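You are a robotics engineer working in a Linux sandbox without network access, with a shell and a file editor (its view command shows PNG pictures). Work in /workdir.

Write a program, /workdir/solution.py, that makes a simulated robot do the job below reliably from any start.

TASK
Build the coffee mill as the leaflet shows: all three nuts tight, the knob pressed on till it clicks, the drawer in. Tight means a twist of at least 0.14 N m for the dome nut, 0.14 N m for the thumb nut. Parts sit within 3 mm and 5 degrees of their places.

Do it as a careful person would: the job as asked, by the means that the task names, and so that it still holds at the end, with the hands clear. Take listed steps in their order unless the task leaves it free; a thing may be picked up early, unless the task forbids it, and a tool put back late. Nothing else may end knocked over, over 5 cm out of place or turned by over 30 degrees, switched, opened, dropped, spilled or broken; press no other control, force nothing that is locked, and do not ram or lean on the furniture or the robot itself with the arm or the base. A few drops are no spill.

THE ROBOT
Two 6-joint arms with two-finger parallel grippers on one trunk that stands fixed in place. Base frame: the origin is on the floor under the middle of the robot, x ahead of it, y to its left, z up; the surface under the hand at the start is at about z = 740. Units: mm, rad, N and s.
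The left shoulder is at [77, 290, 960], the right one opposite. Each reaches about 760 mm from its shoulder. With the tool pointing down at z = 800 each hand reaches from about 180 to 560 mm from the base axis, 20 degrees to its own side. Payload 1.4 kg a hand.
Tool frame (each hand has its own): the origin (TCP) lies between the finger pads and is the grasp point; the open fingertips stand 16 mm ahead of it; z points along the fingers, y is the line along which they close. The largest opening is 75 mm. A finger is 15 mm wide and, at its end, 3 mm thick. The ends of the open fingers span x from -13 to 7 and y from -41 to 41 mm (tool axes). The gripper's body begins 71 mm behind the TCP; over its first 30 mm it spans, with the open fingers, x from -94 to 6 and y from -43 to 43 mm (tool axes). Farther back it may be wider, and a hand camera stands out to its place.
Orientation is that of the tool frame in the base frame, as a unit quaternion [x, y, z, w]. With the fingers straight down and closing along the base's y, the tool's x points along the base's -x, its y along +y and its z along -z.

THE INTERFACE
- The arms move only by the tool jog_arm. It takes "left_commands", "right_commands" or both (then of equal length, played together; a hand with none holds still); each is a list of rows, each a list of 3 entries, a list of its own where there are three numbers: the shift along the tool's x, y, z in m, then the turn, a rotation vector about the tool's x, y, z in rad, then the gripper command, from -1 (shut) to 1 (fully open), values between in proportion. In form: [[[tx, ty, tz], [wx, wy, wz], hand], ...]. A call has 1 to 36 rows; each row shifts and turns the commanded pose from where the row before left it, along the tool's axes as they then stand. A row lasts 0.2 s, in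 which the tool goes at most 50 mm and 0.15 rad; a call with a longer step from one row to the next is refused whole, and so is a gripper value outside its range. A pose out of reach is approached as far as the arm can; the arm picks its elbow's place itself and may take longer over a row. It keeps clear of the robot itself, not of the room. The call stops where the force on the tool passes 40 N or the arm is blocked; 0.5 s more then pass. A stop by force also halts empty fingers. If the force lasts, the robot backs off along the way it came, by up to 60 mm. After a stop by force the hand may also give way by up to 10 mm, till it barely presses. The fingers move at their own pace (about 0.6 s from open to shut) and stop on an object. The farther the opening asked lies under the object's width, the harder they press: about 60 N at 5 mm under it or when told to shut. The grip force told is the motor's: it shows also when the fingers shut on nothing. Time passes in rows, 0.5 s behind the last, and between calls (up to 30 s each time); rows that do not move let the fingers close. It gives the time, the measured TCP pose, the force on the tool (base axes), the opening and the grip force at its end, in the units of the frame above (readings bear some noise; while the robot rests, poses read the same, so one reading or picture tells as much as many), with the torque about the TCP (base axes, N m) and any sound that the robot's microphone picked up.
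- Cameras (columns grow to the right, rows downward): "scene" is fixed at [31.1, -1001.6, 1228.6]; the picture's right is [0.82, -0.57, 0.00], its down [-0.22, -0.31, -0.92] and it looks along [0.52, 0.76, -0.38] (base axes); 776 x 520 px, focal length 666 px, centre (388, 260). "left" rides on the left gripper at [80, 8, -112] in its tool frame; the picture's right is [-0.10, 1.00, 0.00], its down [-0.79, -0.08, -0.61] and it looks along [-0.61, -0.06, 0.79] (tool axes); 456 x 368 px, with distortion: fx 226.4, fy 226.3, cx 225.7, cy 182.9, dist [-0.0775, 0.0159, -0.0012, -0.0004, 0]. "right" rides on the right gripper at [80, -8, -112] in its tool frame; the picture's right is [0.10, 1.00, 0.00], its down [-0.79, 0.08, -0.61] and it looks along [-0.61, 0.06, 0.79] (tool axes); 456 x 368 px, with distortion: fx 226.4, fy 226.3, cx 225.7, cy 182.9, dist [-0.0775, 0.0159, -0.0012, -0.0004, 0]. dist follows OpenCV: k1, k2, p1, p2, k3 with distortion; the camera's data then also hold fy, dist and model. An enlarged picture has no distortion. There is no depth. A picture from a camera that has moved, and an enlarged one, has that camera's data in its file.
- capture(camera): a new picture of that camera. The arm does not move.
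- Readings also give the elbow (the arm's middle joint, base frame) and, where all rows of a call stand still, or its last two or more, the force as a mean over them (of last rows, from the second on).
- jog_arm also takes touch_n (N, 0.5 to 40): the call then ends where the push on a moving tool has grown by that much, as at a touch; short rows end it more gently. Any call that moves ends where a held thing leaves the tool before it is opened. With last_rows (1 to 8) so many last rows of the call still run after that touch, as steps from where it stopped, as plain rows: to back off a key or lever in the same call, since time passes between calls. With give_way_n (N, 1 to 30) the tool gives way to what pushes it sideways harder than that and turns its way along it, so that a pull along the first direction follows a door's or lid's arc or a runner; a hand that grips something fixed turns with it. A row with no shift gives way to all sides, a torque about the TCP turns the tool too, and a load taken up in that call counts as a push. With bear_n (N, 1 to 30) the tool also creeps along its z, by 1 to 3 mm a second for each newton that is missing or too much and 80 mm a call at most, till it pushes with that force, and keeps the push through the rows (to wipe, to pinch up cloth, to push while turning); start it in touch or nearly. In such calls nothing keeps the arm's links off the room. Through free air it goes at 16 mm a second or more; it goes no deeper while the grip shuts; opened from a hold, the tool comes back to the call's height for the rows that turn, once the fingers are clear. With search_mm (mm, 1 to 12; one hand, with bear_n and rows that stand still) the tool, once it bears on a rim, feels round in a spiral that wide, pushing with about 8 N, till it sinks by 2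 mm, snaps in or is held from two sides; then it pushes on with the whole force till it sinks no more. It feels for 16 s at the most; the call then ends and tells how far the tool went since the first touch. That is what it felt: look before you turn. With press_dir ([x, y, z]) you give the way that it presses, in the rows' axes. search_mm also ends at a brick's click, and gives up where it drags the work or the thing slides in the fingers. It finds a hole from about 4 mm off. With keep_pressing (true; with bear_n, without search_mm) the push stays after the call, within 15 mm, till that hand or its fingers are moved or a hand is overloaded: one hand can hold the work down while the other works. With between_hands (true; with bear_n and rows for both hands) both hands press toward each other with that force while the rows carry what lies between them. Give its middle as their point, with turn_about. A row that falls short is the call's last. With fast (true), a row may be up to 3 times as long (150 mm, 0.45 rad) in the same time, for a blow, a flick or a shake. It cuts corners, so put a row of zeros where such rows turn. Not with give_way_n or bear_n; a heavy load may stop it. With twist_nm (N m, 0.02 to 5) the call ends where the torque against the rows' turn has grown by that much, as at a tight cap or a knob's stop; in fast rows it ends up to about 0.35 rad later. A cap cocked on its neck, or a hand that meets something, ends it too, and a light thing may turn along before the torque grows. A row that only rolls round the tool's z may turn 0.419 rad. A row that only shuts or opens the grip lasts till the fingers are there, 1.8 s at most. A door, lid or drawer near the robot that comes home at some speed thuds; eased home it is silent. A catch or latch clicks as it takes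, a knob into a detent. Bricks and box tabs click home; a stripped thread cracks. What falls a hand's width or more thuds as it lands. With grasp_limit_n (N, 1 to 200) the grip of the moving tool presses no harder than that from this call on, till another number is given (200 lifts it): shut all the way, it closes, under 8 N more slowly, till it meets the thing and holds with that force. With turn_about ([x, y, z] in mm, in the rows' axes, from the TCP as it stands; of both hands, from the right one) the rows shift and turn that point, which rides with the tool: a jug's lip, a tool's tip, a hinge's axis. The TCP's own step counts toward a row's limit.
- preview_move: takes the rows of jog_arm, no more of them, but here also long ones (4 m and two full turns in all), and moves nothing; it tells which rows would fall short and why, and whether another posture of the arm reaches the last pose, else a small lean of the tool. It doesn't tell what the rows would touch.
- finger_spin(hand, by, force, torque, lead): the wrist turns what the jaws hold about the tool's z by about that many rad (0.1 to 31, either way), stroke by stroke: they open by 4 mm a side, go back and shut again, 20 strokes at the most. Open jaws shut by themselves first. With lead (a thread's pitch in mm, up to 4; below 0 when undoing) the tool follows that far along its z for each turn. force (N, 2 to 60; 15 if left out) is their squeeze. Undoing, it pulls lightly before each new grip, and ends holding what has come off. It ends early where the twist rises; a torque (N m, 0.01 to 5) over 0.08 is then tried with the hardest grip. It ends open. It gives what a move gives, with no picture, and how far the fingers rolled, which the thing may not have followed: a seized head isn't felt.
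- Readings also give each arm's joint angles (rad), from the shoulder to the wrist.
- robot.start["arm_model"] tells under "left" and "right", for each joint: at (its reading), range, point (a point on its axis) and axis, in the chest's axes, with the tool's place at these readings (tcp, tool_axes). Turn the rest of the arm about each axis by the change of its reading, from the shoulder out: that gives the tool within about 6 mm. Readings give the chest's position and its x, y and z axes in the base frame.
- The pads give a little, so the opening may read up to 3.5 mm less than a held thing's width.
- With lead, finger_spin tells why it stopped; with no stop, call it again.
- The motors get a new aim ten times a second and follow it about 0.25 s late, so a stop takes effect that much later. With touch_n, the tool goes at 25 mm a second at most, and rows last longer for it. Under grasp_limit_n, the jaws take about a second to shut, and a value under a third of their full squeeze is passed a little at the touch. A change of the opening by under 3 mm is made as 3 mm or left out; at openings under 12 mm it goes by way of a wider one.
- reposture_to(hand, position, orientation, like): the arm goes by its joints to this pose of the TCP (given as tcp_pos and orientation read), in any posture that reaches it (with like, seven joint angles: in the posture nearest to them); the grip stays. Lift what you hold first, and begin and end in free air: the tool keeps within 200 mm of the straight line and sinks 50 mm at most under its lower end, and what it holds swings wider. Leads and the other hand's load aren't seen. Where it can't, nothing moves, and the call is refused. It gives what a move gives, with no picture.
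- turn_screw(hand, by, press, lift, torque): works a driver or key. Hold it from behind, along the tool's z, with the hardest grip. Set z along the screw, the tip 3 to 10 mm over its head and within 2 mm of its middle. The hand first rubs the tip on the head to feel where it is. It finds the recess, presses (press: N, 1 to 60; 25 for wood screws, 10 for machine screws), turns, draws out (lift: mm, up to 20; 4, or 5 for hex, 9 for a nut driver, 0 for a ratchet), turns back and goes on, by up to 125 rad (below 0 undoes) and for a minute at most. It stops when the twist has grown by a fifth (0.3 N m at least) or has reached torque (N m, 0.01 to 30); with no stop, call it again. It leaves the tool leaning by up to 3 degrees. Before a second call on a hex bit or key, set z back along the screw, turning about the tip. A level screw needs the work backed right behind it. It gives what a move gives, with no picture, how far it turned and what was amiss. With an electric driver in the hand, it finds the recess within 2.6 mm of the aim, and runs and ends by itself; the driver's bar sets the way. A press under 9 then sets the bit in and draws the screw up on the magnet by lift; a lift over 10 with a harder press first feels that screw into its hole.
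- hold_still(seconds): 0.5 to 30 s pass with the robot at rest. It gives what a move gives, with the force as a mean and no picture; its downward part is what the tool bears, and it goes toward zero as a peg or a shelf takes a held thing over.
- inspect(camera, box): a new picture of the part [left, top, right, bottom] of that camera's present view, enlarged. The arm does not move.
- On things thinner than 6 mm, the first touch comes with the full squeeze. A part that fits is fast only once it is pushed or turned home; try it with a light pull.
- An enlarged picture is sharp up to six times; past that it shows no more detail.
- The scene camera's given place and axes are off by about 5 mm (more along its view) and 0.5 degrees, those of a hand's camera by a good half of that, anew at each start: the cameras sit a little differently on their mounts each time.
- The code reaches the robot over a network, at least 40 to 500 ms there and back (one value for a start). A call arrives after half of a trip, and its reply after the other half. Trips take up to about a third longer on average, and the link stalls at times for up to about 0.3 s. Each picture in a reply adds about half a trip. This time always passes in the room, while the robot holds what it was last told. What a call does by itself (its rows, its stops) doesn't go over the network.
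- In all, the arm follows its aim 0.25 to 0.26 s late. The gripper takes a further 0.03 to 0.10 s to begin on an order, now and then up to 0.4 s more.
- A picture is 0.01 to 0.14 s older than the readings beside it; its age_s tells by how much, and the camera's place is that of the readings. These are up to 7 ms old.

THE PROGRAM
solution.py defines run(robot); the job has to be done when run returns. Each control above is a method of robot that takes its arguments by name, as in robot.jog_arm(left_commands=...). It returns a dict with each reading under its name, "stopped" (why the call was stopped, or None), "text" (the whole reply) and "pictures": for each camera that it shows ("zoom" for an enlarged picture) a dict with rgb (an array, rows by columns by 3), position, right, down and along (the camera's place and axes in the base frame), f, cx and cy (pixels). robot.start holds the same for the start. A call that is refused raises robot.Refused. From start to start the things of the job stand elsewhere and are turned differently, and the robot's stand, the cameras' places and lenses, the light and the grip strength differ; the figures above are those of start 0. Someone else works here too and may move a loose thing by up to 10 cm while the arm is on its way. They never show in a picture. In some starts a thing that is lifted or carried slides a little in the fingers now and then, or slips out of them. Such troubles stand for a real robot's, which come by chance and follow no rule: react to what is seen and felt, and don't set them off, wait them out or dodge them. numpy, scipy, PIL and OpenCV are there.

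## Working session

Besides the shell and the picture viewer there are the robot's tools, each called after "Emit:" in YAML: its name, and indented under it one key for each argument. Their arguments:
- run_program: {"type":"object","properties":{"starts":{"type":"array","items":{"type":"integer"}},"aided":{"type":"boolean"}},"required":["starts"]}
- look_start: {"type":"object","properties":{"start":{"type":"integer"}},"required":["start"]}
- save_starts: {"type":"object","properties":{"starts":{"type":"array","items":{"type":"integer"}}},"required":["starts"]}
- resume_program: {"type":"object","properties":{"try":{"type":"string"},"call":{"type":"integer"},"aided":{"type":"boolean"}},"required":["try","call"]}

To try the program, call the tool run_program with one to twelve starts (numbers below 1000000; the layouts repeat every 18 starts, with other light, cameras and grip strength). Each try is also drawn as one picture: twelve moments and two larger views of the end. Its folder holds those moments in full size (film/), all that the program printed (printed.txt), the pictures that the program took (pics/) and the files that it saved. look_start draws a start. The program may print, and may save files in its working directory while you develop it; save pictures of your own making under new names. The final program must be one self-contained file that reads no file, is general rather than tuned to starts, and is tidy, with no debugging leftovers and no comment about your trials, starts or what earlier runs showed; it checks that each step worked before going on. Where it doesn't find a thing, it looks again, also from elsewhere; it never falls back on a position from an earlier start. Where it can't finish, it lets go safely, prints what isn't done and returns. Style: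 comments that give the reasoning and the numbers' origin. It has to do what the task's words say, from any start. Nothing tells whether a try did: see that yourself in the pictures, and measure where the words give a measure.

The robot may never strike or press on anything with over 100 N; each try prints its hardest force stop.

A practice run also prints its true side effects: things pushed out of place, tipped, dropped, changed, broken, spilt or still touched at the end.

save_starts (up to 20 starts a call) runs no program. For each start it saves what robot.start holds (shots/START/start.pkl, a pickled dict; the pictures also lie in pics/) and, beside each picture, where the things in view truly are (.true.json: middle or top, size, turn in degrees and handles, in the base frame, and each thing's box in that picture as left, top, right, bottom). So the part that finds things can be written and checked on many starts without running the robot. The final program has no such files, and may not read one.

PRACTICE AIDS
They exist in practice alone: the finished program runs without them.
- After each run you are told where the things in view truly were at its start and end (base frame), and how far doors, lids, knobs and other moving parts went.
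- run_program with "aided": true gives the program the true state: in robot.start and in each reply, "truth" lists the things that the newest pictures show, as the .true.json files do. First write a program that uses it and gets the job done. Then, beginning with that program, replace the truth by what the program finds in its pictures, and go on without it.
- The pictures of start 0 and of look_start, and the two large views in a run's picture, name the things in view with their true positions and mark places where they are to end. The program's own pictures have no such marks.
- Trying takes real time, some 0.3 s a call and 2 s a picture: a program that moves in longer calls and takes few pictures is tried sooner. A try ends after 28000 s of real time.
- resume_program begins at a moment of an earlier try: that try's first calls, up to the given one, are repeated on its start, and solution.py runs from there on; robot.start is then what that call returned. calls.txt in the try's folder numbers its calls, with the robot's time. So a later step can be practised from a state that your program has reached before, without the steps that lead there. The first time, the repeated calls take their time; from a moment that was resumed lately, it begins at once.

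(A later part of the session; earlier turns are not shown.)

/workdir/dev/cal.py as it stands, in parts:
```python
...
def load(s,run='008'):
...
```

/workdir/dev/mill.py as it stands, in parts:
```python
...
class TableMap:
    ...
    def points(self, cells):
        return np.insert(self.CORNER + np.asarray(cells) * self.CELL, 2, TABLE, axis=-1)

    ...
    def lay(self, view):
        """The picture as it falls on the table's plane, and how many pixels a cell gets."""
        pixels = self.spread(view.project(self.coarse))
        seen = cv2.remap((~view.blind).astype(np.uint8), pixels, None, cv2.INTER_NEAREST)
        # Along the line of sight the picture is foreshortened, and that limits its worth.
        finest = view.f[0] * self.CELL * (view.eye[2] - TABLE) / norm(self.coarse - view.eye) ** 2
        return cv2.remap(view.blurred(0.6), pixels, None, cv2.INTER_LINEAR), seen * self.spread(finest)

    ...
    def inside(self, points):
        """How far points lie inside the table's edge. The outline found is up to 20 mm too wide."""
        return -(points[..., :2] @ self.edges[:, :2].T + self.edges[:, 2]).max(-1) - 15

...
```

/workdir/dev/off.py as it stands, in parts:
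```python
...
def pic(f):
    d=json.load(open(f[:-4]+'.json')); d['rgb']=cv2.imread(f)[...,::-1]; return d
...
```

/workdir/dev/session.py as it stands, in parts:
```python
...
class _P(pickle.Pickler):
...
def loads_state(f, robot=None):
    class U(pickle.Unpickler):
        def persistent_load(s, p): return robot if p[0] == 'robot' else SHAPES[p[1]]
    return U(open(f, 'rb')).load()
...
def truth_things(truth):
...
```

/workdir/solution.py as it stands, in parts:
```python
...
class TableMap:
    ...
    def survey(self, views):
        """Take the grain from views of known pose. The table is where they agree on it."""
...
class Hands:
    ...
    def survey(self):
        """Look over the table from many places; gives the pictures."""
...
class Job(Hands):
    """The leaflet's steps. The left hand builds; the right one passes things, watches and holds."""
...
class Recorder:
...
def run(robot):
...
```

Emit:
run_program:
  starts: [0,1,2,3,4,5,6,7,8]
  aided: true

```text
start 0: the program ran to its end; ended at 93 s after 46 calls; force stops 0; side effects: none; picture: runs/040_start0/film.png
truly, at the start (base frame, mm): mill box middle [538.0, -79.0, 792.0], turned 91.0 degrees; burr spindle middle [494.0, 228.0, 749.0], turned 84.0 degrees; ring burr middle [378.0, -178.0, 756.0], turned -130.0 degrees; mill hopper middle [742.0, 231.0, 771.0], turned -108.0 degrees; hopper lid middle [589.0, 326.0, 748.0], turned -144.0 degrees; spacer sleeve middle [373.0, -48.0, 746.0], turned 115.0 degrees; grind setting ring middle [360.0, 52.0, 744.0], turned -106.0 degrees; mill crank middle [493.0, -565.0, 752.0], turned -64.0 degrees; grounds drawer middle [481.0, -337.0, 760.0], turned -61.0 degrees; thumb nut middle [490.0, 122.0, 746.0], turned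 54.0 degrees; thumb nut middle [660.0, -145.0, 746.0], turned -100.0 degrees; dome nut middle [629.0, -285.0, 749.0], turned -88.0 degrees; crank knob middle [323.0, -331.0, 753.0], turned -163.0 degrees
truly, at the end (base frame, mm): mill box middle [538.0, -79.0, 792.0], turned 91.0 degrees; burr spindle middle [494.0, 228.0, 749.0], turned 84.0 degrees; ring burr middle [378.0, -178.0, 756.0], turned -130.0 degrees; mill hopper middle [742.0, 231.0, 771.0], turned -108.0 degrees; hopper lid middle [589.0, 326.0, 748.0], turned -144.0 degrees; spacer sleeve middle [373.0, -48.0, 746.0], turned 115.0 degrees; grind setting ring middle [360.0, 52.0, 744.0], turned -106.0 degrees; mill crank middle [493.0, -565.0, 752.0], turned -64.0 degrees; grounds drawer middle [481.0, -337.0, 760.0], turned -61.0 degrees; thumb nut middle [490.0, 122.0, 746.0], turned 54.0 degrees; thumb nut middle [660.0, -145.0, 746.0], turned -100.0 degrees; dome nut middle [629.0, -285.0, 749.0], turned -88.0 degrees; crank knob middle [323.0, -331.0, 753.0], turned -163.0 degrees

start 1: the program ran to its end; ended at 85 s after 46 calls; force stops 0; side effects: none; picture: runs/040_start1/film.png
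truly, at the start (base frame, mm): mill box middle [564.0, 16.0, 792.0], turned 126.0 degrees; burr spindle middle [387.0, 232.0, 757.0], turned 174.0 degrees; ring burr middle [680.0, 296.0, 756.0], turned -148.0 degrees; mill hopper middle [507.0, 298.0, 771.0], turned 94.0 degrees; hopper lid middle [396.0, 307.0, 748.0], turned 93.0 degrees; spacer sleeve middle [337.0, 85.0, 746.0], turned -79.0 degrees; grind setting ring middle [404.0, 112.0, 744.0], turned -22.0 degrees; mill crank middle [377.0, -13.0, 752.0], turned -73.0 degrees; grounds drawer middle [580.0, -285.0, 760.0], turned 115.0 degrees; thumb nut middle [400.0, -155.0, 746.0], turned -82.0 degrees; thumb nut middle [298.0, -99.0, 746.0], turned -35.0 degrees; dome nut middle [323.0, 257.0, 749.0], turned 168.0 degrees; crank knob middle [418.0, -302.0, 753.0], turned -140.0 degrees
truly, at the end (base frame, mm): mill box middle [564.0, 16.0, 792.0], turned 126.0 degrees; burr spindle middle [387.0, 232.0, 757.0], turned 174.0 degrees; ring burr middle [680.0, 296.0, 756.0], turned -148.0 degrees; mill hopper middle [507.0, 298.0, 771.0], turned 94.0 degrees; hopper lid middle [396.0, 307.0, 748.0], turned 93.0 degrees; grind setting ring middle [404.0, 112.0, 744.0], turned -22.0 degrees; mill crank middle [377.0, -13.0, 752.0], turned -73.0 degrees; grounds drawer middle [580.0, -285.0, 760.0], turned 115.0 degrees; thumb nut middle [400.0, -155.0, 746.0], turned -82.0 degrees; dome nut middle [323.0, 257.0, 749.0], turned 168.0 degrees; crank knob middle [418.0, -302.0, 753.0], turned -140.0 degrees

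start 2: the program ran to its end; ended at 99 s after 47 calls; force stops 0; side effects: none; picture: runs/040_start2/film.png
truly, at the start (base frame, mm): mill box middle [601.0, 15.0, 792.0], turned 105.0 degrees; burr spindle middle [350.0, 292.0, 749.0], turned -92.0 degrees; ring burr middle [380.0, -67.0, 756.0], turned -103.0 degrees; mill hopper middle [741.0, 306.0, 771.0], turned 90.0 degrees; hopper lid middle [354.0, 407.0, 748.0], turned -41.0 degrees; spacer sleeve middle [363.0, 238.0, 746.0], turned -30.0 degrees; grind setting ring middle [475.0, 153.0, 744.0], turned -32.0 degrees; mill crank middle [414.0, -347.0, 752.0], turned -112.0 degrees; grounds drawer middle [530.0, -181.0, 760.0], turned -160.0 degrees; thumb nut middle [551.0, 297.0, 746.0], turned -124.0 degrees; thumb nut middle [444.0, -62.0, 746.0], turned -41.0 degrees; dome nut middle [409.0, 188.0, 749.0], turned 125.0 degrees; crank knob middle [405.0, 85.0, 753.0], turned 123.0 degrees
truly, at the end (base frame, mm): mill box middle [601.0, 15.0, 792.0], turned 105.0 degrees; burr spindle middle [350.0, 292.0, 749.0], turned -92.0 degrees; ring burr middle [380.0, -67.0, 756.0], turned -103.0 degrees; mill hopper middle [741.0, 306.0, 771.0], turned 90.0 degrees; hopper lid middle [354.0, 407.0, 748.0], turned -41.0 degrees; spacer sleeve middle [363.0, 238.0, 746.0], turned -30.0 degrees; grind setting ring middle [475.0, 153.0, 744.0], turned -32.0 degrees; mill crank middle [414.0, -347.0, 752.0], turned -112.0 degrees; grounds drawer middle [530.0, -181.0, 760.0], turned -160.0 degrees; thumb nut middle [551.0, 297.0, 746.0], turned -124.0 degrees; thumb nut middle [444.0, -62.0, 746.0], turned -41.0 degrees; dome nut middle [409.0, 188.0, 749.0], turned 125.0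 degrees; crank knob middle [405.0, 85.0, 753.0], turned 123.0 degrees

start 3: the program ran to its end; ended at 99 s after 46 calls; force stops 0; side effects: none; picture: runs/040_start3/film.png
truly, at the start (base frame, mm): mill box middle [627.0, 1.0, 792.0], turned -88.0 degrees; burr spindle middle [415.0, 35.0, 749.0], turned -86.0 degrees; ring burr middle [532.0, 154.0, 756.0], turned 102.0 degrees; mill hopper middle [573.0, 309.0, 771.0], turned -140.0 degrees; hopper lid middle [406.0, 348.0, 748.0], turned 20.0 degrees; spacer sleeve middle [460.0, -94.0, 746.0], turned -104.0 degrees; grind setting ring middle [447.0, 160.0, 744.0], turned 13.0 degrees; mill crank middle [656.0, -220.0, 752.0], turned -133.0 degrees; grounds drawer middle [545.0, -437.0, 760.0], turned 40.0 degrees; thumb nut middle [459.0, -244.0, 746.0], turned -88.0 degrees; thumb nut middle [534.0, -142.0, 746.0], turned 110.0 degrees; dome nut middle [363.0, 158.0, 749.0], turned -70.0 degrees; crank knob middle [397.0, -347.0, 753.0], turned 81.0 degrees
truly, at the end (base frame, mm): mill box middle [627.0, 1.0, 792.0], turned -88.0 degrees; burr spindle middle [415.0, 35.0, 749.0], turned -86.0 degrees; ring burr middle [532.0, 154.0, 756.0], turned 102.0 degrees; mill hopper middle [573.0, 309.0, 771.0], turned -140.0 degrees; hopper lid middle [406.0, 348.0, 748.0], turned 20.0 degrees; spacer sleeve middle [460.0, -94.0, 746.0], turned -104.0 degrees; grind setting ring middle [447.0, 160.0, 744.0], turned 13.0 degrees; mill crank middle [656.0, -220.0, 752.0], turned -133.0 degrees; grounds drawer middle [545.0, -437.0, 760.0], turned 40.0 degrees; thumb nut middle [459.0, -244.0, 746.0], turned -88.0 degrees; thumb nut middle [534.0, -142.0, 746.0], turned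 110.0 degrees; dome nut middle [363.0, 158.0, 749.0], turned -70.0 degrees; crank knob middle [397.0, -347.0, 753.0], turned 81.0 degrees

start 4: the program ran to its end; ended at 104 s after 46 calls; force stops 0; side effects: none; picture: runs/040_start4/film.png
truly, at the start (base frame, mm): mill box middle [602.0, 110.0, 792.0], turned 65.0 degrees; burr spindle middle [244.0, 343.0, 749.0], turned 170.0 degrees; ring burr middle [350.0, -82.0, 756.0], turned 112.0 degrees; mill hopper middle [619.0, 350.0, 771.0], turned 17.0 degrees; hopper lid middle [402.0, 364.0, 748.0], turned -83.0 degrees; spacer sleeve middle [290.0, 194.0, 746.0], turned 2.0 degrees; grind setting ring middle [361.0, 269.0, 744.0], turned -31.0 degrees; mill crank middle [313.0, -201.0, 752.0], turned -25.0 degrees; grounds drawer middle [516.0, -74.0, 760.0], turned -81.0 degrees; thumb nut middle [451.0, 44.0, 746.0], turned 125.0 degrees; thumb nut middle [265.0, 77.0, 746.0], turned 8.0 degrees; dome nut middle [404.0, -6.0, 749.0], turned 144.0 degrees; crank knob middle [319.0, -4.0, 753.0], turned 34.0 degrees
truly, at the end (base frame, mm): mill box middle [602.0, 110.0, 792.0], turned 65.0 degrees; burr spindle middle [244.0, 343.0, 749.0], turned 170.0 degrees; ring burr middle [350.0, -82.0, 756.0], turned 112.0 degrees; mill hopper middle [619.0, 350.0, 771.0], turned 17.0 degrees; hopper lid middle [402.0, 364.0, 748.0], turned -83.0 degrees; spacer sleeve middle [290.0, 194.0, 746.0], turned 2.0 degrees; grind setting ring middle [361.0, 269.0, 744.0], turned -31.0 degrees; mill crank middle [313.0, -201.0, 752.0], turned -25.0 degrees; grounds drawer middle [516.0, -74.0, 760.0], turned -81.0 degrees; thumb nut middle [451.0, 44.0, 746.0], turned 125.0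 degrees; dome nut middle [404.0, -6.0, 749.0], turned 144.0 degrees; crank knob middle [319.0, -4.0, 753.0], turned 34.0 degrees

start 5: the program ran to its end; ended at 88 s after 46 calls; force stops 0; side effects: none; picture: runs/040_start5/film.png
truly, at the start (base frame, mm): mill box middle [617.0, -1.0, 792.0], turned -180.0 degrees; burr spindle middle [655.0, 116.0, 755.0], turned -49.0 degrees; ring burr middle [436.0, 88.0, 756.0], turned 151.0 degrees; mill hopper middle [547.0, 241.0, 771.0], turned -164.0 degrees; hopper lid middle [364.0, 291.0, 748.0], turned 32.0 degrees; spacer sleeve middle [402.0, 191.0, 746.0], turned -78.0 degrees; grind setting ring middle [395.0, -36.0, 744.0], turned -136.0 degrees; mill crank middle [329.0, -162.0, 752.0], turned 162.0 degrees; grounds drawer middle [563.0, -231.0, 760.0], turned 131.0 degrees; thumb nut middle [423.0, -150.0, 746.0], turned 77.0 degrees; thumb nut middle [328.0, -399.0, 746.0], turned 31.0 degrees; dome nut middle [306.0, -284.0, 749.0], turned 173.0 degrees; crank knob middle [434.0, -481.0, 753.0], turned -120.0 degrees
truly, at the end (base frame, mm): mill box middle [617.0, -1.0, 792.0], turned -180.0 degrees; burr spindle middle [655.0, 116.0, 755.0], turned -49.0 degrees; ring burr middle [436.0, 88.0, 756.0], turned 151.0 degrees; mill hopper middle [547.0, 241.0, 771.0], turned -164.0 degrees; hopper lid middle [364.0, 291.0, 748.0], turned 32.0 degrees; spacer sleeve middle [402.0, 191.0, 746.0], turned -78.0 degrees; grind setting ring middle [395.0, -36.0, 744.0], turned -136.0 degrees; mill crank middle [329.0, -162.0, 752.0], turned 162.0 degrees; grounds drawer middle [563.0, -231.0, 760.0], turned 131.0 degrees; thumb nut middle [423.0, -150.0, 746.0], turned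 77.0 degrees; thumb nut middle [328.0, -399.0, 746.0], turned 31.0 degrees; dome nut middle [306.0, -284.0, 749.0], turned 173.0 degrees; crank knob middle [434.0, -481.0, 753.0], turned -120.0 degrees

start 6: the program ran to its end; ended at 87 s after 46 calls; force stops 0; side effects: none; picture: runs/040_start6/film.png
truly, at the start (base frame, mm): mill box middle [532.0, 50.0, 792.0], turned -92.0 degrees; burr spindle middle [316.0, 93.0, 749.0], turned -137.0 degrees; ring burr middle [715.0, 191.0, 756.0], turned 24.0 degrees; mill hopper middle [441.0, 495.0, 771.0], turned -122.0 degrees; hopper lid middle [494.0, 268.0, 748.0], turned 110.0 degrees; grind setting ring middle [307.0, -98.0, 744.0], turned -16.0 degrees; mill crank middle [334.0, 147.0, 752.0], turned 161.0 degrees; grounds drawer middle [539.0, -320.0, 760.0], turned -75.0 degrees; thumb nut middle [595.0, -78.0, 746.0], turned -168.0 degrees; thumb nut middle [285.0, -24.0, 746.0], turned 53.0 degrees; dome nut middle [397.0, 1.0, 749.0], turned -4.0 degrees; crank knob middle [395.0, -75.0, 753.0], turned 52.0 degrees
truly, at the end (base frame, mm): mill box middle [532.0, 50.0, 792.0], turned -92.0 degrees; ring burr middle [715.0, 191.0, 756.0], turned 24.0 degrees; mill hopper middle [441.0, 495.0, 771.0], turned -122.0 degrees; hopper lid middle [494.0, 268.0, 748.0], turned 110.0 degrees; spacer sleeve middle [713.0, 261.0, 746.0], turned -63.0 degrees; mill crank middle [334.0, 147.0, 752.0], turned 161.0 degrees; grounds drawer middle [539.0, -320.0, 760.0], turned -75.0 degrees

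start 7: the program ran to its end; ended at 85 s after 46 calls; force stops 0; side effects: none; picture: runs/040_start7/film.png
truly, at the start (base frame, mm): mill box middle [542.0, 114.0, 792.0], turned -156.0 degrees; burr spindle middle [321.0, 416.0, 749.0], turned 124.0 degrees; ring burr middle [317.0, 269.0, 756.0], turned 11.0 degrees; mill hopper middle [566.0, 450.0, 771.0], turned 81.0 degrees; hopper lid middle [363.0, 526.0, 748.0], turned 166.0 degrees; spacer sleeve middle [488.0, 302.0, 746.0], turned 36.0 degrees; grind setting ring middle [374.0, -39.0, 744.0], turned 65.0 degrees; mill crank middle [412.0, -155.0, 752.0], turned 141.0 degrees; grounds drawer middle [569.0, -87.0, 760.0], turned -93.0 degrees; thumb nut middle [382.0, 119.0, 746.0], turned 59.0 degrees; thumb nut middle [337.0, 132.0, 746.0], turned 69.0 degrees; dome nut middle [302.0, -209.0, 749.0], turned 65.0 degrees; crank knob middle [389.0, -268.0, 753.0], turned 171.0 degrees
truly, at the end (base frame, mm): mill box middle [542.0, 114.0, 792.0], turned -156.0 degrees; burr spindle middle [321.0, 416.0, 749.0], turned 124.0 degrees; ring burr middle [317.0, 269.0, 756.0], turned 11.0 degrees; mill hopper middle [566.0, 450.0, 771.0], turned 81.0 degrees; hopper lid middle [363.0, 526.0, 748.0], turned 166.0 degrees; spacer sleeve middle [488.0, 302.0, 746.0], turned 36.0 degrees; grind setting ring middle [374.0, -39.0, 744.0], turned 65.0 degrees; mill crank middle [412.0, -155.0, 752.0], turned 141.0 degrees; grounds drawer middle [569.0, -87.0, 760.0], turned -93.0 degrees; thumb nut middle [382.0, 119.0, 746.0], turned 59.0 degrees; thumb nut middle [337.0, 132.0, 746.0], turned 69.0 degrees; dome nut middle [302.0, -209.0, 749.0], turned 65.0 degrees; crank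 knob middle [389.0, -268.0, 753.0], turned 171.0 degrees

start 8: the program ran to its end; ended at 87 s after 46 calls; force stops 0; side effects: none; picture: runs/040_start8/film.png
truly, at the start (base frame, mm): mill box middle [523.0, -102.0, 792.0], turned -94.0 degrees; burr spindle middle [677.0, 122.0, 749.0], turned -51.0 degrees; ring burr middle [318.0, -104.0, 756.0], turned 34.0 degrees; mill hopper middle [630.0, 299.0, 771.0], turned -81.0 degrees; hopper lid middle [506.0, 116.0, 748.0], turned -93.0 degrees; spacer sleeve middle [317.0, 21.0, 746.0], turned 52.0 degrees; grind setting ring middle [626.0, 24.0, 744.0], turned 127.0 degrees; mill crank middle [316.0, -266.0, 752.0], turned 75.0 degrees; grounds drawer middle [511.0, -454.0, 760.0], turned -61.0 degrees; thumb nut middle [424.0, 10.0, 746.0], turned -73.0 degrees; thumb nut middle [384.0, 120.0, 746.0], turned -173.0 degrees; dome nut middle [373.0, -227.0, 749.0], turned -163.0 degrees; crank knob middle [451.0, -263.0, 753.0], turned -8.0 degrees
truly, at the end (base frame, mm): mill box middle [523.0, -102.0, 792.0], turned -94.0 degrees; burr spindle middle [677.0, 122.0, 749.0], turned -51.0 degrees; ring burr middle [318.0, -104.0, 756.0], turned 34.0 degrees; mill hopper middle [630.0, 299.0, 771.0], turned -81.0 degrees; hopper lid middle [506.0, 116.0, 748.0], turned -93.0 degrees; grind setting ring middle [626.0, 24.0, 744.0], turned 127.0 degrees; mill crank middle [316.0, -266.0, 752.0], turned 75.0 degrees; grounds drawer middle [511.0, -454.0, 760.0], turned -61.0 degrees; thumb nut middle [424.0, 10.0, 746.0], turned -73.0 degrees; thumb nut middle [384.0, 120.0, 746.0], turned -173.0 degrees; dome nut middle [373.0, -227.0, 749.0], turned -163.0 degrees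; crank knob middle [451.0, -263.0, 753.0], turned -8.0 degrees
```

Emit:
run_program:
  starts: [9,10,11,12,13,14,15,16,17]
  aided: true

```text
start 9: the program ran to its end; ended at 85 s after 46 calls; force stops 0; side effects: none; picture: runs/041_start9/film.png
truly, at the start (base frame, mm): mill box middle [644.0, 21.0, 792.0], turned 60.0 degrees; burr spindle middle [745.0, 171.0, 749.0], turned 121.0 degrees; ring burr middle [629.0, 277.0, 756.0], turned -1.0 degrees; mill hopper middle [686.0, 459.0, 771.0], turned 18.0 degrees; hopper lid middle [407.0, 436.0, 748.0], turned -27.0 degrees; spacer sleeve middle [517.0, 371.0, 746.0], turned -56.0 degrees; grind setting ring middle [453.0, 20.0, 744.0], turned 29.0 degrees; mill crank middle [383.0, -221.0, 752.0], turned 130.0 degrees; grounds drawer middle [569.0, -205.0, 760.0], turned 28.0 degrees; thumb nut middle [539.0, 160.0, 746.0], turned -68.0 degrees; thumb nut middle [536.0, 275.0, 746.0], turned 48.0 degrees; dome nut middle [370.0, -24.0, 749.0], turned -156.0 degrees; crank knob middle [408.0, -351.0, 753.0], turned 46.0 degrees
truly, at the end (base frame, mm): mill box middle [644.0, 21.0, 792.0], turned 60.0 degrees; burr spindle middle [745.0, 171.0, 749.0], turned 121.0 degrees; ring burr middle [629.0, 277.0, 756.0], turned -1.0 degrees; mill hopper middle [686.0, 459.0, 771.0], turned 18.0 degrees; hopper lid middle [407.0, 436.0, 748.0], turned -27.0 degrees; spacer sleeve middle [517.0, 371.0, 746.0], turned -56.0 degrees; grind setting ring middle [453.0, 20.0, 744.0], turned 29.0 degrees; mill crank middle [383.0, -221.0, 752.0], turned 130.0 degrees; grounds drawer middle [569.0, -205.0, 760.0], turned 28.0 degrees; thumb nut middle [539.0, 160.0, 746.0], turned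 -68.0 degrees; thumb nut middle [536.0, 275.0, 746.0], turned 48.0 degrees; dome nut middle [370.0, -24.0, 749.0], turned -156.0 degrees; crank knob middle [408.0, -351.0, 753.0], turned 46.0 degrees

start 10: the program ran to its end; ended at 94 s after 46 calls; force stops 0; side effects: none; picture: runs/041_start10/film.png
truly, at the start (base frame, mm): mill box middle [579.0, -114.0, 792.0], turned -174.0 degrees; burr spindle middle [516.0, 275.0, 749.0], turned -142.0 degrees; ring burr middle [363.0, 195.0, 756.0], turned 38.0 degrees; mill hopper middle [689.0, 303.0, 771.0], turned 132.0 degrees; hopper lid middle [480.0, 90.0, 748.0], turned -8.0 degrees; spacer sleeve middle [376.0, -207.0, 746.0], turned 8.0 degrees; grind setting ring middle [451.0, -124.0, 744.0], turned -109.0 degrees; mill crank middle [453.0, -441.0, 752.0], turned -114.0 degrees; grounds drawer middle [514.0, -289.0, 760.0], turned -94.0 degrees; thumb nut middle [374.0, 0.0, 746.0], turned 28.0 degrees; thumb nut middle [353.0, -414.0, 746.0], turned 137.0 degrees; dome nut middle [337.0, -272.0, 749.0], turned -149.0 degrees; crank knob middle [642.0, -372.0, 753.0], turned 11.0 degrees
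truly, at the end (base frame, mm): mill box middle [579.0, -114.0, 792.0], turned -174.0 degrees; burr spindle middle [516.0, 275.0, 749.0], turned -142.0 degrees; ring burr middle [363.0, 195.0, 756.0], turned 38.0 degrees; mill hopper middle [689.0, 303.0, 771.0], turned 132.0 degrees; hopper lid middle [480.0, 90.0, 748.0], turned -8.0 degrees; spacer sleeve middle [376.0, -207.0, 746.0], turned 8.0 degrees; grind setting ring middle [451.0, -124.0, 744.0], turned -109.0 degrees; mill crank middle [453.0, -441.0, 752.0], turned -114.0 degrees; grounds drawer middle [514.0, -289.0, 760.0], turned -94.0 degrees; thumb nut middle [353.0, -414.0, 746.0], turned 137.0 degrees; dome nut middle [337.0, -272.0, 749.0], turned -149.0 degrees; crank knob middle [642.0, -372.0, 753.0], turned 11.0 degrees

start 11: the program ran to its end; ended at 93 s after 46 calls; force stops 0; side effects: none; picture: runs/041_start11/film.png
truly, at the start (base frame, mm): mill box middle [581.0, 56.0, 792.0], turned 13.0 degrees; burr spindle middle [760.0, 137.0, 749.0], turned 113.0 degrees; ring burr middle [430.0, 56.0, 756.0], turned -103.0 degrees; mill hopper middle [524.0, 422.0, 771.0], turned 80.0 degrees; hopper lid middle [358.0, 327.0, 748.0], turned 13.0 degrees; spacer sleeve middle [382.0, -131.0, 746.0], turned -79.0 degrees; grind setting ring middle [310.0, 223.0, 744.0], turned -52.0 degrees; mill crank middle [351.0, -244.0, 752.0], turned -96.0 degrees; grounds drawer middle [494.0, -323.0, 760.0], turned -3.0 degrees; thumb nut middle [290.0, -93.0, 746.0], turned 135.0 degrees; thumb nut middle [523.0, 269.0, 746.0], turned -81.0 degrees; dome nut middle [361.0, 112.0, 749.0], turned 3.0 degrees; crank knob middle [505.0, -116.0, 753.0], turned 118.0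 degrees
truly, at the end (base frame, mm): mill box middle [581.0, 56.0, 792.0], turned 13.0 degrees; burr spindle middle [760.0, 137.0, 749.0], turned 113.0 degrees; ring burr middle [430.0, 56.0, 756.0], turned -103.0 degrees; mill hopper middle [524.0, 422.0, 771.0], turned 80.0 degrees; hopper lid middle [358.0, 327.0, 748.0], turned 13.0 degrees; spacer sleeve middle [382.0, -131.0, 746.0], turned -79.0 degrees; grind setting ring middle [310.0, 223.0, 744.0], turned -52.0 degrees; mill crank middle [351.0, -244.0, 752.0], turned -96.0 degrees; grounds drawer middle [494.0, -323.0, 760.0], turned -3.0 degrees; thumb nut middle [290.0, -93.0, 746.0], turned 135.0 degrees; thumb nut middle [523.0, 269.0, 746.0], turned -81.0 degrees; dome nut middle [361.0, 112.0, 749.0], turned 3.0 degrees; crank knob middle [505.0, -116.0, 753.0], turned 118.0 degrees

start 12: the program ran to its end; ended at 90 s after 46 calls; force stops 0; side effects: none; picture: runs/041_start12/film.png
truly, at the start (base frame, mm): mill box middle [552.0, -41.0, 792.0], turned 14.0 degrees; burr spindle middle [314.0, 52.0, 749.0], turned -89.0 degrees; ring burr middle [383.0, 237.0, 756.0], turned 90.0 degrees; mill hopper middle [548.0, 456.0, 771.0], turned -99.0 degrees; hopper lid middle [344.0, 369.0, 748.0], turned 48.0 degrees; spacer sleeve middle [290.0, 153.0, 746.0], turned -62.0 degrees; grind setting ring middle [516.0, 135.0, 744.0], turned -162.0 degrees; mill crank middle [230.0, -144.0, 752.0], turned -69.0 degrees; grounds drawer middle [443.0, -254.0, 760.0], turned 79.0 degrees; thumb nut middle [401.0, 125.0, 746.0], turned 65.0 degrees; thumb nut middle [481.0, 260.0, 746.0], turned 37.0 degrees; dome nut middle [319.0, -311.0, 749.0], turned -150.0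 degrees; crank knob middle [293.0, -7.0, 753.0], turned -63.0 degrees
truly, at the end (base frame, mm): mill box middle [552.0, -41.0, 792.0], turned 14.0 degrees; ring burr middle [383.0, 237.0, 756.0], turned 90.0 degrees; mill hopper middle [548.0, 456.0, 771.0], turned -99.0 degrees; hopper lid middle [344.0, 369.0, 748.0], turned 48.0 degrees; spacer sleeve middle [290.0, 153.0, 746.0], turned -62.0 degrees; grind setting ring middle [516.0, 135.0, 744.0], turned -162.0 degrees; grounds drawer middle [443.0, -254.0, 760.0], turned 79.0 degrees; thumb nut middle [401.0, 125.0, 746.0], turned 65.0 degrees; thumb nut middle [481.0, 260.0, 746.0], turned 37.0 degrees

start 13: the program ran to its end; ended at 93 s after 47 calls; force stops 0; side effects: none; picture: runs/041_start13/film.png
truly, at the start (base frame, mm): mill box middle [568.0, -30.0, 792.0], turned -101.0 degrees; burr spindle middle [357.0, -178.0, 749.0], turned 141.0 degrees; ring burr middle [431.0, 400.0, 756.0], turned -162.0 degrees; mill hopper middle [661.0, 186.0, 771.0], turned 178.0 degrees; hopper lid middle [436.0, 153.0, 748.0], turned -4.0 degrees; spacer sleeve middle [339.0, -6.0, 746.0], turned -1.0 degrees; grind setting ring middle [389.0, -6.0, 744.0], turned 74.0 degrees; mill crank middle [244.0, -203.0, 752.0], turned 51.0 degrees; grounds drawer middle [493.0, -358.0, 760.0], turned -137.0 degrees; thumb nut middle [275.0, 138.0, 746.0], turned -47.0 degrees; thumb nut middle [440.0, -212.0, 746.0], turned -87.0 degrees; dome nut middle [578.0, -150.0, 749.0], turned 67.0 degrees; crank knob middle [328.0, -394.0, 753.0], turned -146.0 degrees
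truly, at the end (base frame, mm): mill box middle [568.0, -30.0, 792.0], turned -101.0 degrees; burr spindle middle [357.0, -178.0, 749.0], turned 141.0 degrees; ring burr middle [431.0, 400.0, 756.0], turned -162.0 degrees; mill hopper middle [661.0, 186.0, 771.0], turned 178.0 degrees; hopper lid middle [436.0, 153.0, 748.0], turned -4.0 degrees; spacer sleeve middle [339.0, -6.0, 746.0], turned -1.0 degrees; grind setting ring middle [389.0, -6.0, 744.0], turned 74.0 degrees; mill crank middle [244.0, -203.0, 752.0], turned 51.0 degrees; grounds drawer middle [493.0, -358.0, 760.0], turned -137.0 degrees; thumb nut middle [275.0, 138.0, 746.0], turned -47.0 degrees; thumb nut middle [440.0, -212.0, 746.0], turned -87.0 degrees; dome nut middle [578.0, -150.0, 749.0], turned 67.0 degrees; crank knob middle [328.0, -394.0, 753.0], turned -146.0 degrees

start 14: the program ran to its end; ended at 86 s after 46 calls; force stops 0; side effects: none; picture: runs/041_start14/film.png
truly, at the start (base frame, mm): mill box middle [669.0, 71.0, 792.0], turned -83.0 degrees; burr spindle middle [488.0, 178.0, 749.0], turned 119.0 degrees; ring burr middle [464.0, 37.0, 756.0], turned 33.0 degrees; mill hopper middle [764.0, 335.0, 771.0], turned -33.0 degrees; hopper lid middle [387.0, 351.0, 748.0], turned -26.0 degrees; spacer sleeve middle [421.0, 262.0, 746.0], turned -163.0 degrees; grind setting ring middle [479.0, 309.0, 744.0], turned -85.0 degrees; mill crank middle [622.0, -372.0, 752.0], turned 96.0 degrees; grounds drawer middle [596.0, -187.0, 760.0], turned -91.0 degrees; thumb nut middle [390.0, 200.0, 746.0], turned -144.0 degrees; thumb nut middle [458.0, -112.0, 746.0], turned 169.0 degrees; dome nut middle [368.0, 255.0, 749.0], turned 99.0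 degrees; crank knob middle [482.0, -422.0, 753.0], turned 96.0 degrees
truly, at the end (base frame, mm): mill box middle [669.0, 71.0, 792.0], turned -83.0 degrees; burr spindle middle [488.0, 178.0, 749.0], turned 119.0 degrees; ring burr middle [464.0, 37.0, 756.0], turned 33.0 degrees; mill hopper middle [764.0, 335.0, 771.0], turned -33.0 degrees; hopper lid middle [387.0, 351.0, 748.0], turned -26.0 degrees; spacer sleeve middle [421.0, 262.0, 746.0], turned -163.0 degrees; grind setting ring middle [479.0, 309.0, 744.0], turned -85.0 degrees; mill crank middle [622.0, -372.0, 752.0], turned 96.0 degrees; grounds drawer middle [596.0, -187.0, 760.0], turned -91.0 degrees; thumb nut middle [390.0, 200.0, 746.0], turned -144.0 degrees; thumb nut middle [458.0, -112.0, 746.0], turned 169.0 degrees; dome nut middle [368.0, 255.0, 749.0], turned 99.0 degrees; crank knob middle [482.0, -422.0, 753.0], turned 96.0 degrees

start 15: the program ran to its end; ended at 103 s after 46 calls; force stops 0; side effects: none; picture: runs/041_start15/film.png
truly, at the start (base frame, mm): mill box middle [683.0, 60.0, 792.0], turned 84.0 degrees; burr spindle middle [397.0, 237.0, 749.0], turned -6.0 degrees; ring burr middle [568.0, 250.0, 756.0], turned -41.0 degrees; mill hopper middle [724.0, 357.0, 771.0], turned 18.0 degrees; hopper lid middle [534.0, 390.0, 748.0], turned 84.0 degrees; spacer sleeve middle [360.0, 145.0, 746.0], turned 9.0 degrees; grind setting ring middle [565.0, -14.0, 744.0], turned 105.0 degrees; mill crank middle [554.0, -382.0, 752.0], turned -73.0 degrees; grounds drawer middle [488.0, -198.0, 760.0], turned 103.0 degrees; thumb nut middle [417.0, 116.0, 746.0], turned -135.0 degrees; thumb nut middle [511.0, 69.0, 746.0], turned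 138.0 degrees; dome nut middle [431.0, -329.0, 749.0], turned 98.0 degrees; crank knob middle [358.0, -385.0, 753.0], turned 175.0 degrees
truly, at the end (base frame, mm): mill box middle [683.0, 60.0, 792.0], turned 84.0 degrees; burr spindle middle [397.0, 237.0, 749.0], turned -6.0 degrees; ring burr middle [568.0, 250.0, 756.0], turned -41.0 degrees; mill hopper middle [724.0, 357.0, 771.0], turned 18.0 degrees; hopper lid middle [534.0, 390.0, 748.0], turned 84.0 degrees; spacer sleeve middle [360.0, 145.0, 746.0], turned 9.0 degrees; grind setting ring middle [565.0, -14.0, 744.0], turned 105.0 degrees; mill crank middle [554.0, -382.0, 752.0], turned -73.0 degrees; grounds drawer middle [488.0, -198.0, 760.0], turned 103.0 degrees; thumb nut middle [417.0, 116.0, 746.0], turned -135.0 degrees; thumb nut middle [511.0, 69.0, 746.0], turned 138.0 degrees; dome nut middle [431.0, -329.0, 749.0], turned 98.0 degrees; crank knob middle [358.0, -385.0, 753.0], turned 175.0 degrees

start 16: the program ran to its end; ended at 90 s after 47 calls; force stops 0; side effects: none; picture: runs/041_start16/film.png
truly, at the start (base frame, mm): mill box middle [577.0, 100.0, 792.0], turned 33.0 degrees; burr spindle middle [483.0, 558.0, 749.0], turned 94.0 degrees; ring burr middle [457.0, 369.0, 756.0], turned 1.0 degrees; mill hopper middle [676.0, 346.0, 771.0], turned -88.0 degrees; hopper lid middle [330.0, 482.0, 748.0], turned 140.0 degrees; spacer sleeve middle [273.0, 278.0, 746.0], turned 26.0 degrees; grind setting ring middle [334.0, 155.0, 744.0], turned 67.0 degrees; mill crank middle [353.0, 345.0, 752.0], turned 75.0 degrees; grounds drawer middle [446.0, -158.0, 760.0], turned 29.0 degrees; thumb nut middle [416.0, 167.0, 746.0], turned 137.0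 degrees; thumb nut middle [366.0, 47.0, 746.0], turned 96.0 degrees; dome nut middle [480.0, 262.0, 749.0], turned -174.0 degrees; crank knob middle [300.0, -110.0, 753.0], turned 169.0 degrees
truly, at the end (base frame, mm): mill box middle [577.0, 100.0, 792.0], turned 33.0 degrees; burr spindle middle [483.0, 558.0, 749.0], turned 94.0 degrees; ring burr middle [457.0, 369.0, 756.0], turned 1.0 degrees; mill hopper middle [676.0, 346.0, 771.0], turned -88.0 degrees; hopper lid middle [330.0, 482.0, 748.0], turned 140.0 degrees; spacer sleeve middle [273.0, 278.0, 746.0], turned 26.0 degrees; grind setting ring middle [334.0, 155.0, 744.0], turned 67.0 degrees; mill crank middle [353.0, 345.0, 752.0], turned 75.0 degrees; grounds drawer middle [446.0, -158.0, 760.0], turned 29.0 degrees; thumb nut middle [416.0, 167.0, 746.0], turned 137.0 degrees; thumb nut middle [366.0, 47.0, 746.0], turned 96.0 degrees; dome nut middle [480.0, 262.0, 749.0], turned -174.0 degrees; crank knob middle [300.0, -110.0, 753.0], turned 169.0 degrees

start 17: the program ran to its end; ended at 87 s after 46 calls; force stops 0; side effects: none; picture: runs/041_start17/film.png
truly, at the start (base frame, mm): mill box middle [527.0, 75.0, 792.0], turned -86.0 degrees; burr spindle middle [412.0, 286.0, 749.0], turned 142.0 degrees; ring burr middle [353.0, -77.0, 756.0], turned 83.0 degrees; mill hopper middle [579.0, 451.0, 771.0], turned 147.0 degrees; hopper lid middle [393.0, 457.0, 748.0], turned -2.0 degrees; spacer sleeve middle [683.0, 302.0, 746.0], turned -149.0 degrees; grind setting ring middle [699.0, 118.0, 744.0], turned -44.0 degrees; mill crank middle [373.0, 125.0, 752.0], turned -141.0 degrees; grounds drawer middle [523.0, -197.0, 760.0], turned -98.0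 degrees; thumb nut middle [498.0, 234.0, 746.0], turned 88.0 degrees; thumb nut middle [612.0, 202.0, 746.0], turned 149.0 degrees; dome nut middle [319.0, -6.0, 749.0], turned -94.0 degrees; crank knob middle [346.0, -250.0, 753.0], turned 171.0 degrees
truly, at the end (base frame, mm): mill box middle [527.0, 75.0, 792.0], turned -86.0 degrees; burr spindle middle [412.0, 286.0, 749.0], turned 142.0 degrees; ring burr middle [353.0, -77.0, 756.0], turned 83.0 degrees; mill hopper middle [579.0, 451.0, 771.0], turned 147.0 degrees; hopper lid middle [393.0, 457.0, 748.0], turned -2.0 degrees; spacer sleeve middle [683.0, 302.0, 746.0], turned -149.0 degrees; grind setting ring middle [699.0, 118.0, 744.0], turned -44.0 degrees; mill crank middle [373.0, 125.0, 752.0], turned -141.0 degrees; grounds drawer middle [523.0, -197.0, 760.0], turned -98.0 degrees; thumb nut middle [498.0, 234.0, 746.0], turned 88.0 degrees; thumb nut middle [612.0, 202.0, 746.0], turned 149.0 degrees; dome nut middle [319.0, -6.0, 749.0], turned -94.0 degrees; crank knob middle [346.0, -250.0, 753.0], turned 171.0 degrees
```

```bash
cd /workdir; for f in runs/04[01]_start*/out.txt; do echo $f $(cat $f | tr '\n' ' ' | sed 's/  */ /g' | cut -c1-200); done
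```

```text
runs/040_start0/out.txt stand [604.44 74.3 740. 0.16 0. ] 0.7804319482589808 == checkpoint surveyed: call 46 t=92.8 cpu=20
runs/040_start1/out.txt stand [557.88 172.33 740. -0.41 0. ] 0.7952207681040363 == checkpoint surveyed: call 46 t=85.0 cpu=19
runs/040_start2/out.txt stand [562.29 169.24 740. 0.4 0. ] 0.8509349422786523 == checkpoint surveyed: call 47 t=98.8 cpu=22
runs/040_start3/out.txt stand [606.94 120.67 740. 0.14 0. ] 0.8803508523427127 == checkpoint surveyed: call 46 t=99.1 cpu=21
runs/040_start4/out.txt stand [562.79 180.72 740. -0.01 0. ] 0.2530172806325557 == checkpoint surveyed: call 46 t=104.2 cpu=20
runs/040_start5/out.txt stand [554.97 117.45 740. 0.22 0. ] 0.8062073438590839 == checkpoint surveyed: call 46 t=88.3 cpu=19
runs/040_start6/out.txt stand [562.42 218.4 740. -0. 0. ] 0.8278132459120825 == checkpoint surveyed: call 46 t=86.6 cpu=20
runs/040_start7/out.txt stand [561.54 272.85 740. -1.11 0. ] 0.8113732447572649 == checkpoint surveyed: call 46 t=85.3 cpu=18
runs/040_start8/out.txt stand [564.15 69.78 740. -0.08 0. ] 0.8354332647475565 == checkpoint surveyed: call 46 t=86.8 cpu=19
runs/041_start10/out.txt stand [475.59 72.55 740. -0.6 0. ] 0.2724808446716684 == checkpoint surveyed: call 46 t=93.7 cpu=19
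runs/041_start11/out.txt stand [566.16 174.88 740. -0.48 0. ] 0.8823044158725546 == checkpoint surveyed: call 46 t=92.9 cpu=19
runs/041_start12/out.txt stand [599.28 30.78 740. 0.06 0. ] 0.25262405877218713 == checkpoint surveyed: call 46 t=90.0 cpu=19
runs/041_start13/out.txt stand [505.59 121.38 740. 0.24 0. ] 0.7641291214317869 == checkpoint surveyed: call 47 t=92.6 cpu=20
runs/041_start14/out.txt stand [612.72 217.31 740. -0.41 0. ] 0.8717824120959404 == checkpoint surveyed: call 46 t=85.6 cpu=20
runs/041_start15/out.txt stand [613.1 165.26 740. -0.13 0. ] 0.8680675210328398 == checkpoint surveyed: call 46 t=102.9 cpu=20
runs/041_start16/out.txt stand [559.07 267.17 740. 0.11 0. ] 0.8785428117587362 == checkpoint surveyed: call 47 t=89.6 cpu=18
runs/041_start17/out.txt stand [556.05 269.29 740. -0.04 0. ] 0.8191117471579534 == checkpoint surveyed: call 46 t=86.5 cpu=19
runs/041_start9/out.txt stand [617.85 216.74 740. 0.27 0. ] 0.33752430193909827 == checkpoint surveyed: call 46 t=85.1 cpu=20
```

```bash
cd /workdir; export OMP_NUM_THREADS=1 OPENBLAS_NUM_THREADS=1; grep -n "things = truth_things" dev/session.py; ls runs/040_start6/pics | head -8; ls runs/040_start6/pics | wc -l; cat > dev/resurvey.py <<'E'
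# resurvey.py RUNDIR...: replays a run's survey offline, saves v/survey{start}.pkl (job, views, truth)
from off import *
import solution
solution.dbg=lambda *a: None
class Replay:
    def __init__(s, run):
        n=int(run.split('start')[-1]); s.start=pickle.load(open(f'/workdir/shots/{n}/start.pkl','rb'))
        s.calls=pickle.load(open(run+'/log.pkl','rb')); s.k=0; s.Refused=Exception
        s.files=[f for f in sorted(glob.glob(run+'/pics/*.png'),key=lambda f:int(os.path.basename(f).split('_')[0])) if not os.path.basename(f).startswith('000')]
    def __getattr__(s,name):
        def call(**kw):
            n,nm,k,r=s.calls[s.k]; s.k+=1; assert nm==name,(nm,name); r=dict(r)
            if name in('capture','inspect'): r['pictures']={kw['camera'] if name=='capture' else 'zoom':pic(s.files.pop(0))}
            return r
        return call
for run_ in sys.argv[1:]:
    rp=Replay(run_); job=Job(Recorder(rp)); views=job.survey()
    truth=list(rp.calls[0][3].get('truth') or [])
    for e in rp.calls: truth+=e[3].get('truth') or []
    things=truth_things(truth); n=int(run_.split('start')[-1])
    solution._P(open(f'/workdir/v/survey{n}.pkl','wb')).dump((job,views,things)); print(n,len(views),len(things),flush=True)
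E
(python dev/resurvey.py runs/040_start? > /tmp/a.txt 2>&1 &  python dev/resurvey.py runs/041_start* > /tmp/b.txt 2>&1; wait); cat /tmp/a.txt /tmp/b.txt | tail -22 | tr '\n' ';'
```

```text
000_left.json
000_left.png
000_right.json
000_right.png
000_scene.json
000_scene.png
004_scene.json
004_scene.png
60
0 22 13;1 22 13;2 23 13;3 22 13;4 22 13;5 22 13;6 22 13;7 22 13;8 22 13;10 22 13;11 22 13;12 22 13;13 23 13;14 22 13;15 22 13;16 23 13;17 22 13;9 22 13;
```

```bash
cd /workdir; export OMP_NUM_THREADS=1 OPENBLAS_NUM_THREADS=1; cat >> dev/off.py <<'E'
def survey(n): return loads_state(f'/workdir/v/survey{n}.pkl')
E
cat > dev/t14.py <<'E'
from off import *
ims=[]
for n in map(int,sys.argv[1:]):
    job,views,things=survey(n); M=job.eyes.map
    lays=[M.lay(v) for v in views]
    st=np.array([np.where(w[...,None]>0.3,i,np.nan) for i,w in lays],np.float32)[:,40:520,60:940]
    med=np.nan_to_num(np.nanmedian(st,0)); cnt=np.isfinite(st[...,0]).sum(0)
    ins=M.inside(M.points(np.moveaxis(np.mgrid[40:520,60:940],0,-1)))
    med[np.abs(ins)<1]=(0,255,0)
    for k in (2,4): med[(cnt>=k)&(cv2.erode(cnt.astype(np.uint8),np.ones((3,3)))<k)]=(255,0,255) if k==2 else (0,255,255)
    ims.append(med[::-1,::-1].astype(np.uint8))
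cv2.imwrite('v/a.png',np.vstack([np.hstack(ims[k:k+2]) for k in range(0,len(ims),2)])[...,::-1])
E
python dev/t14.py 1 4 5 9 10 12 2>/dev/null
```

```text
(no output)
```

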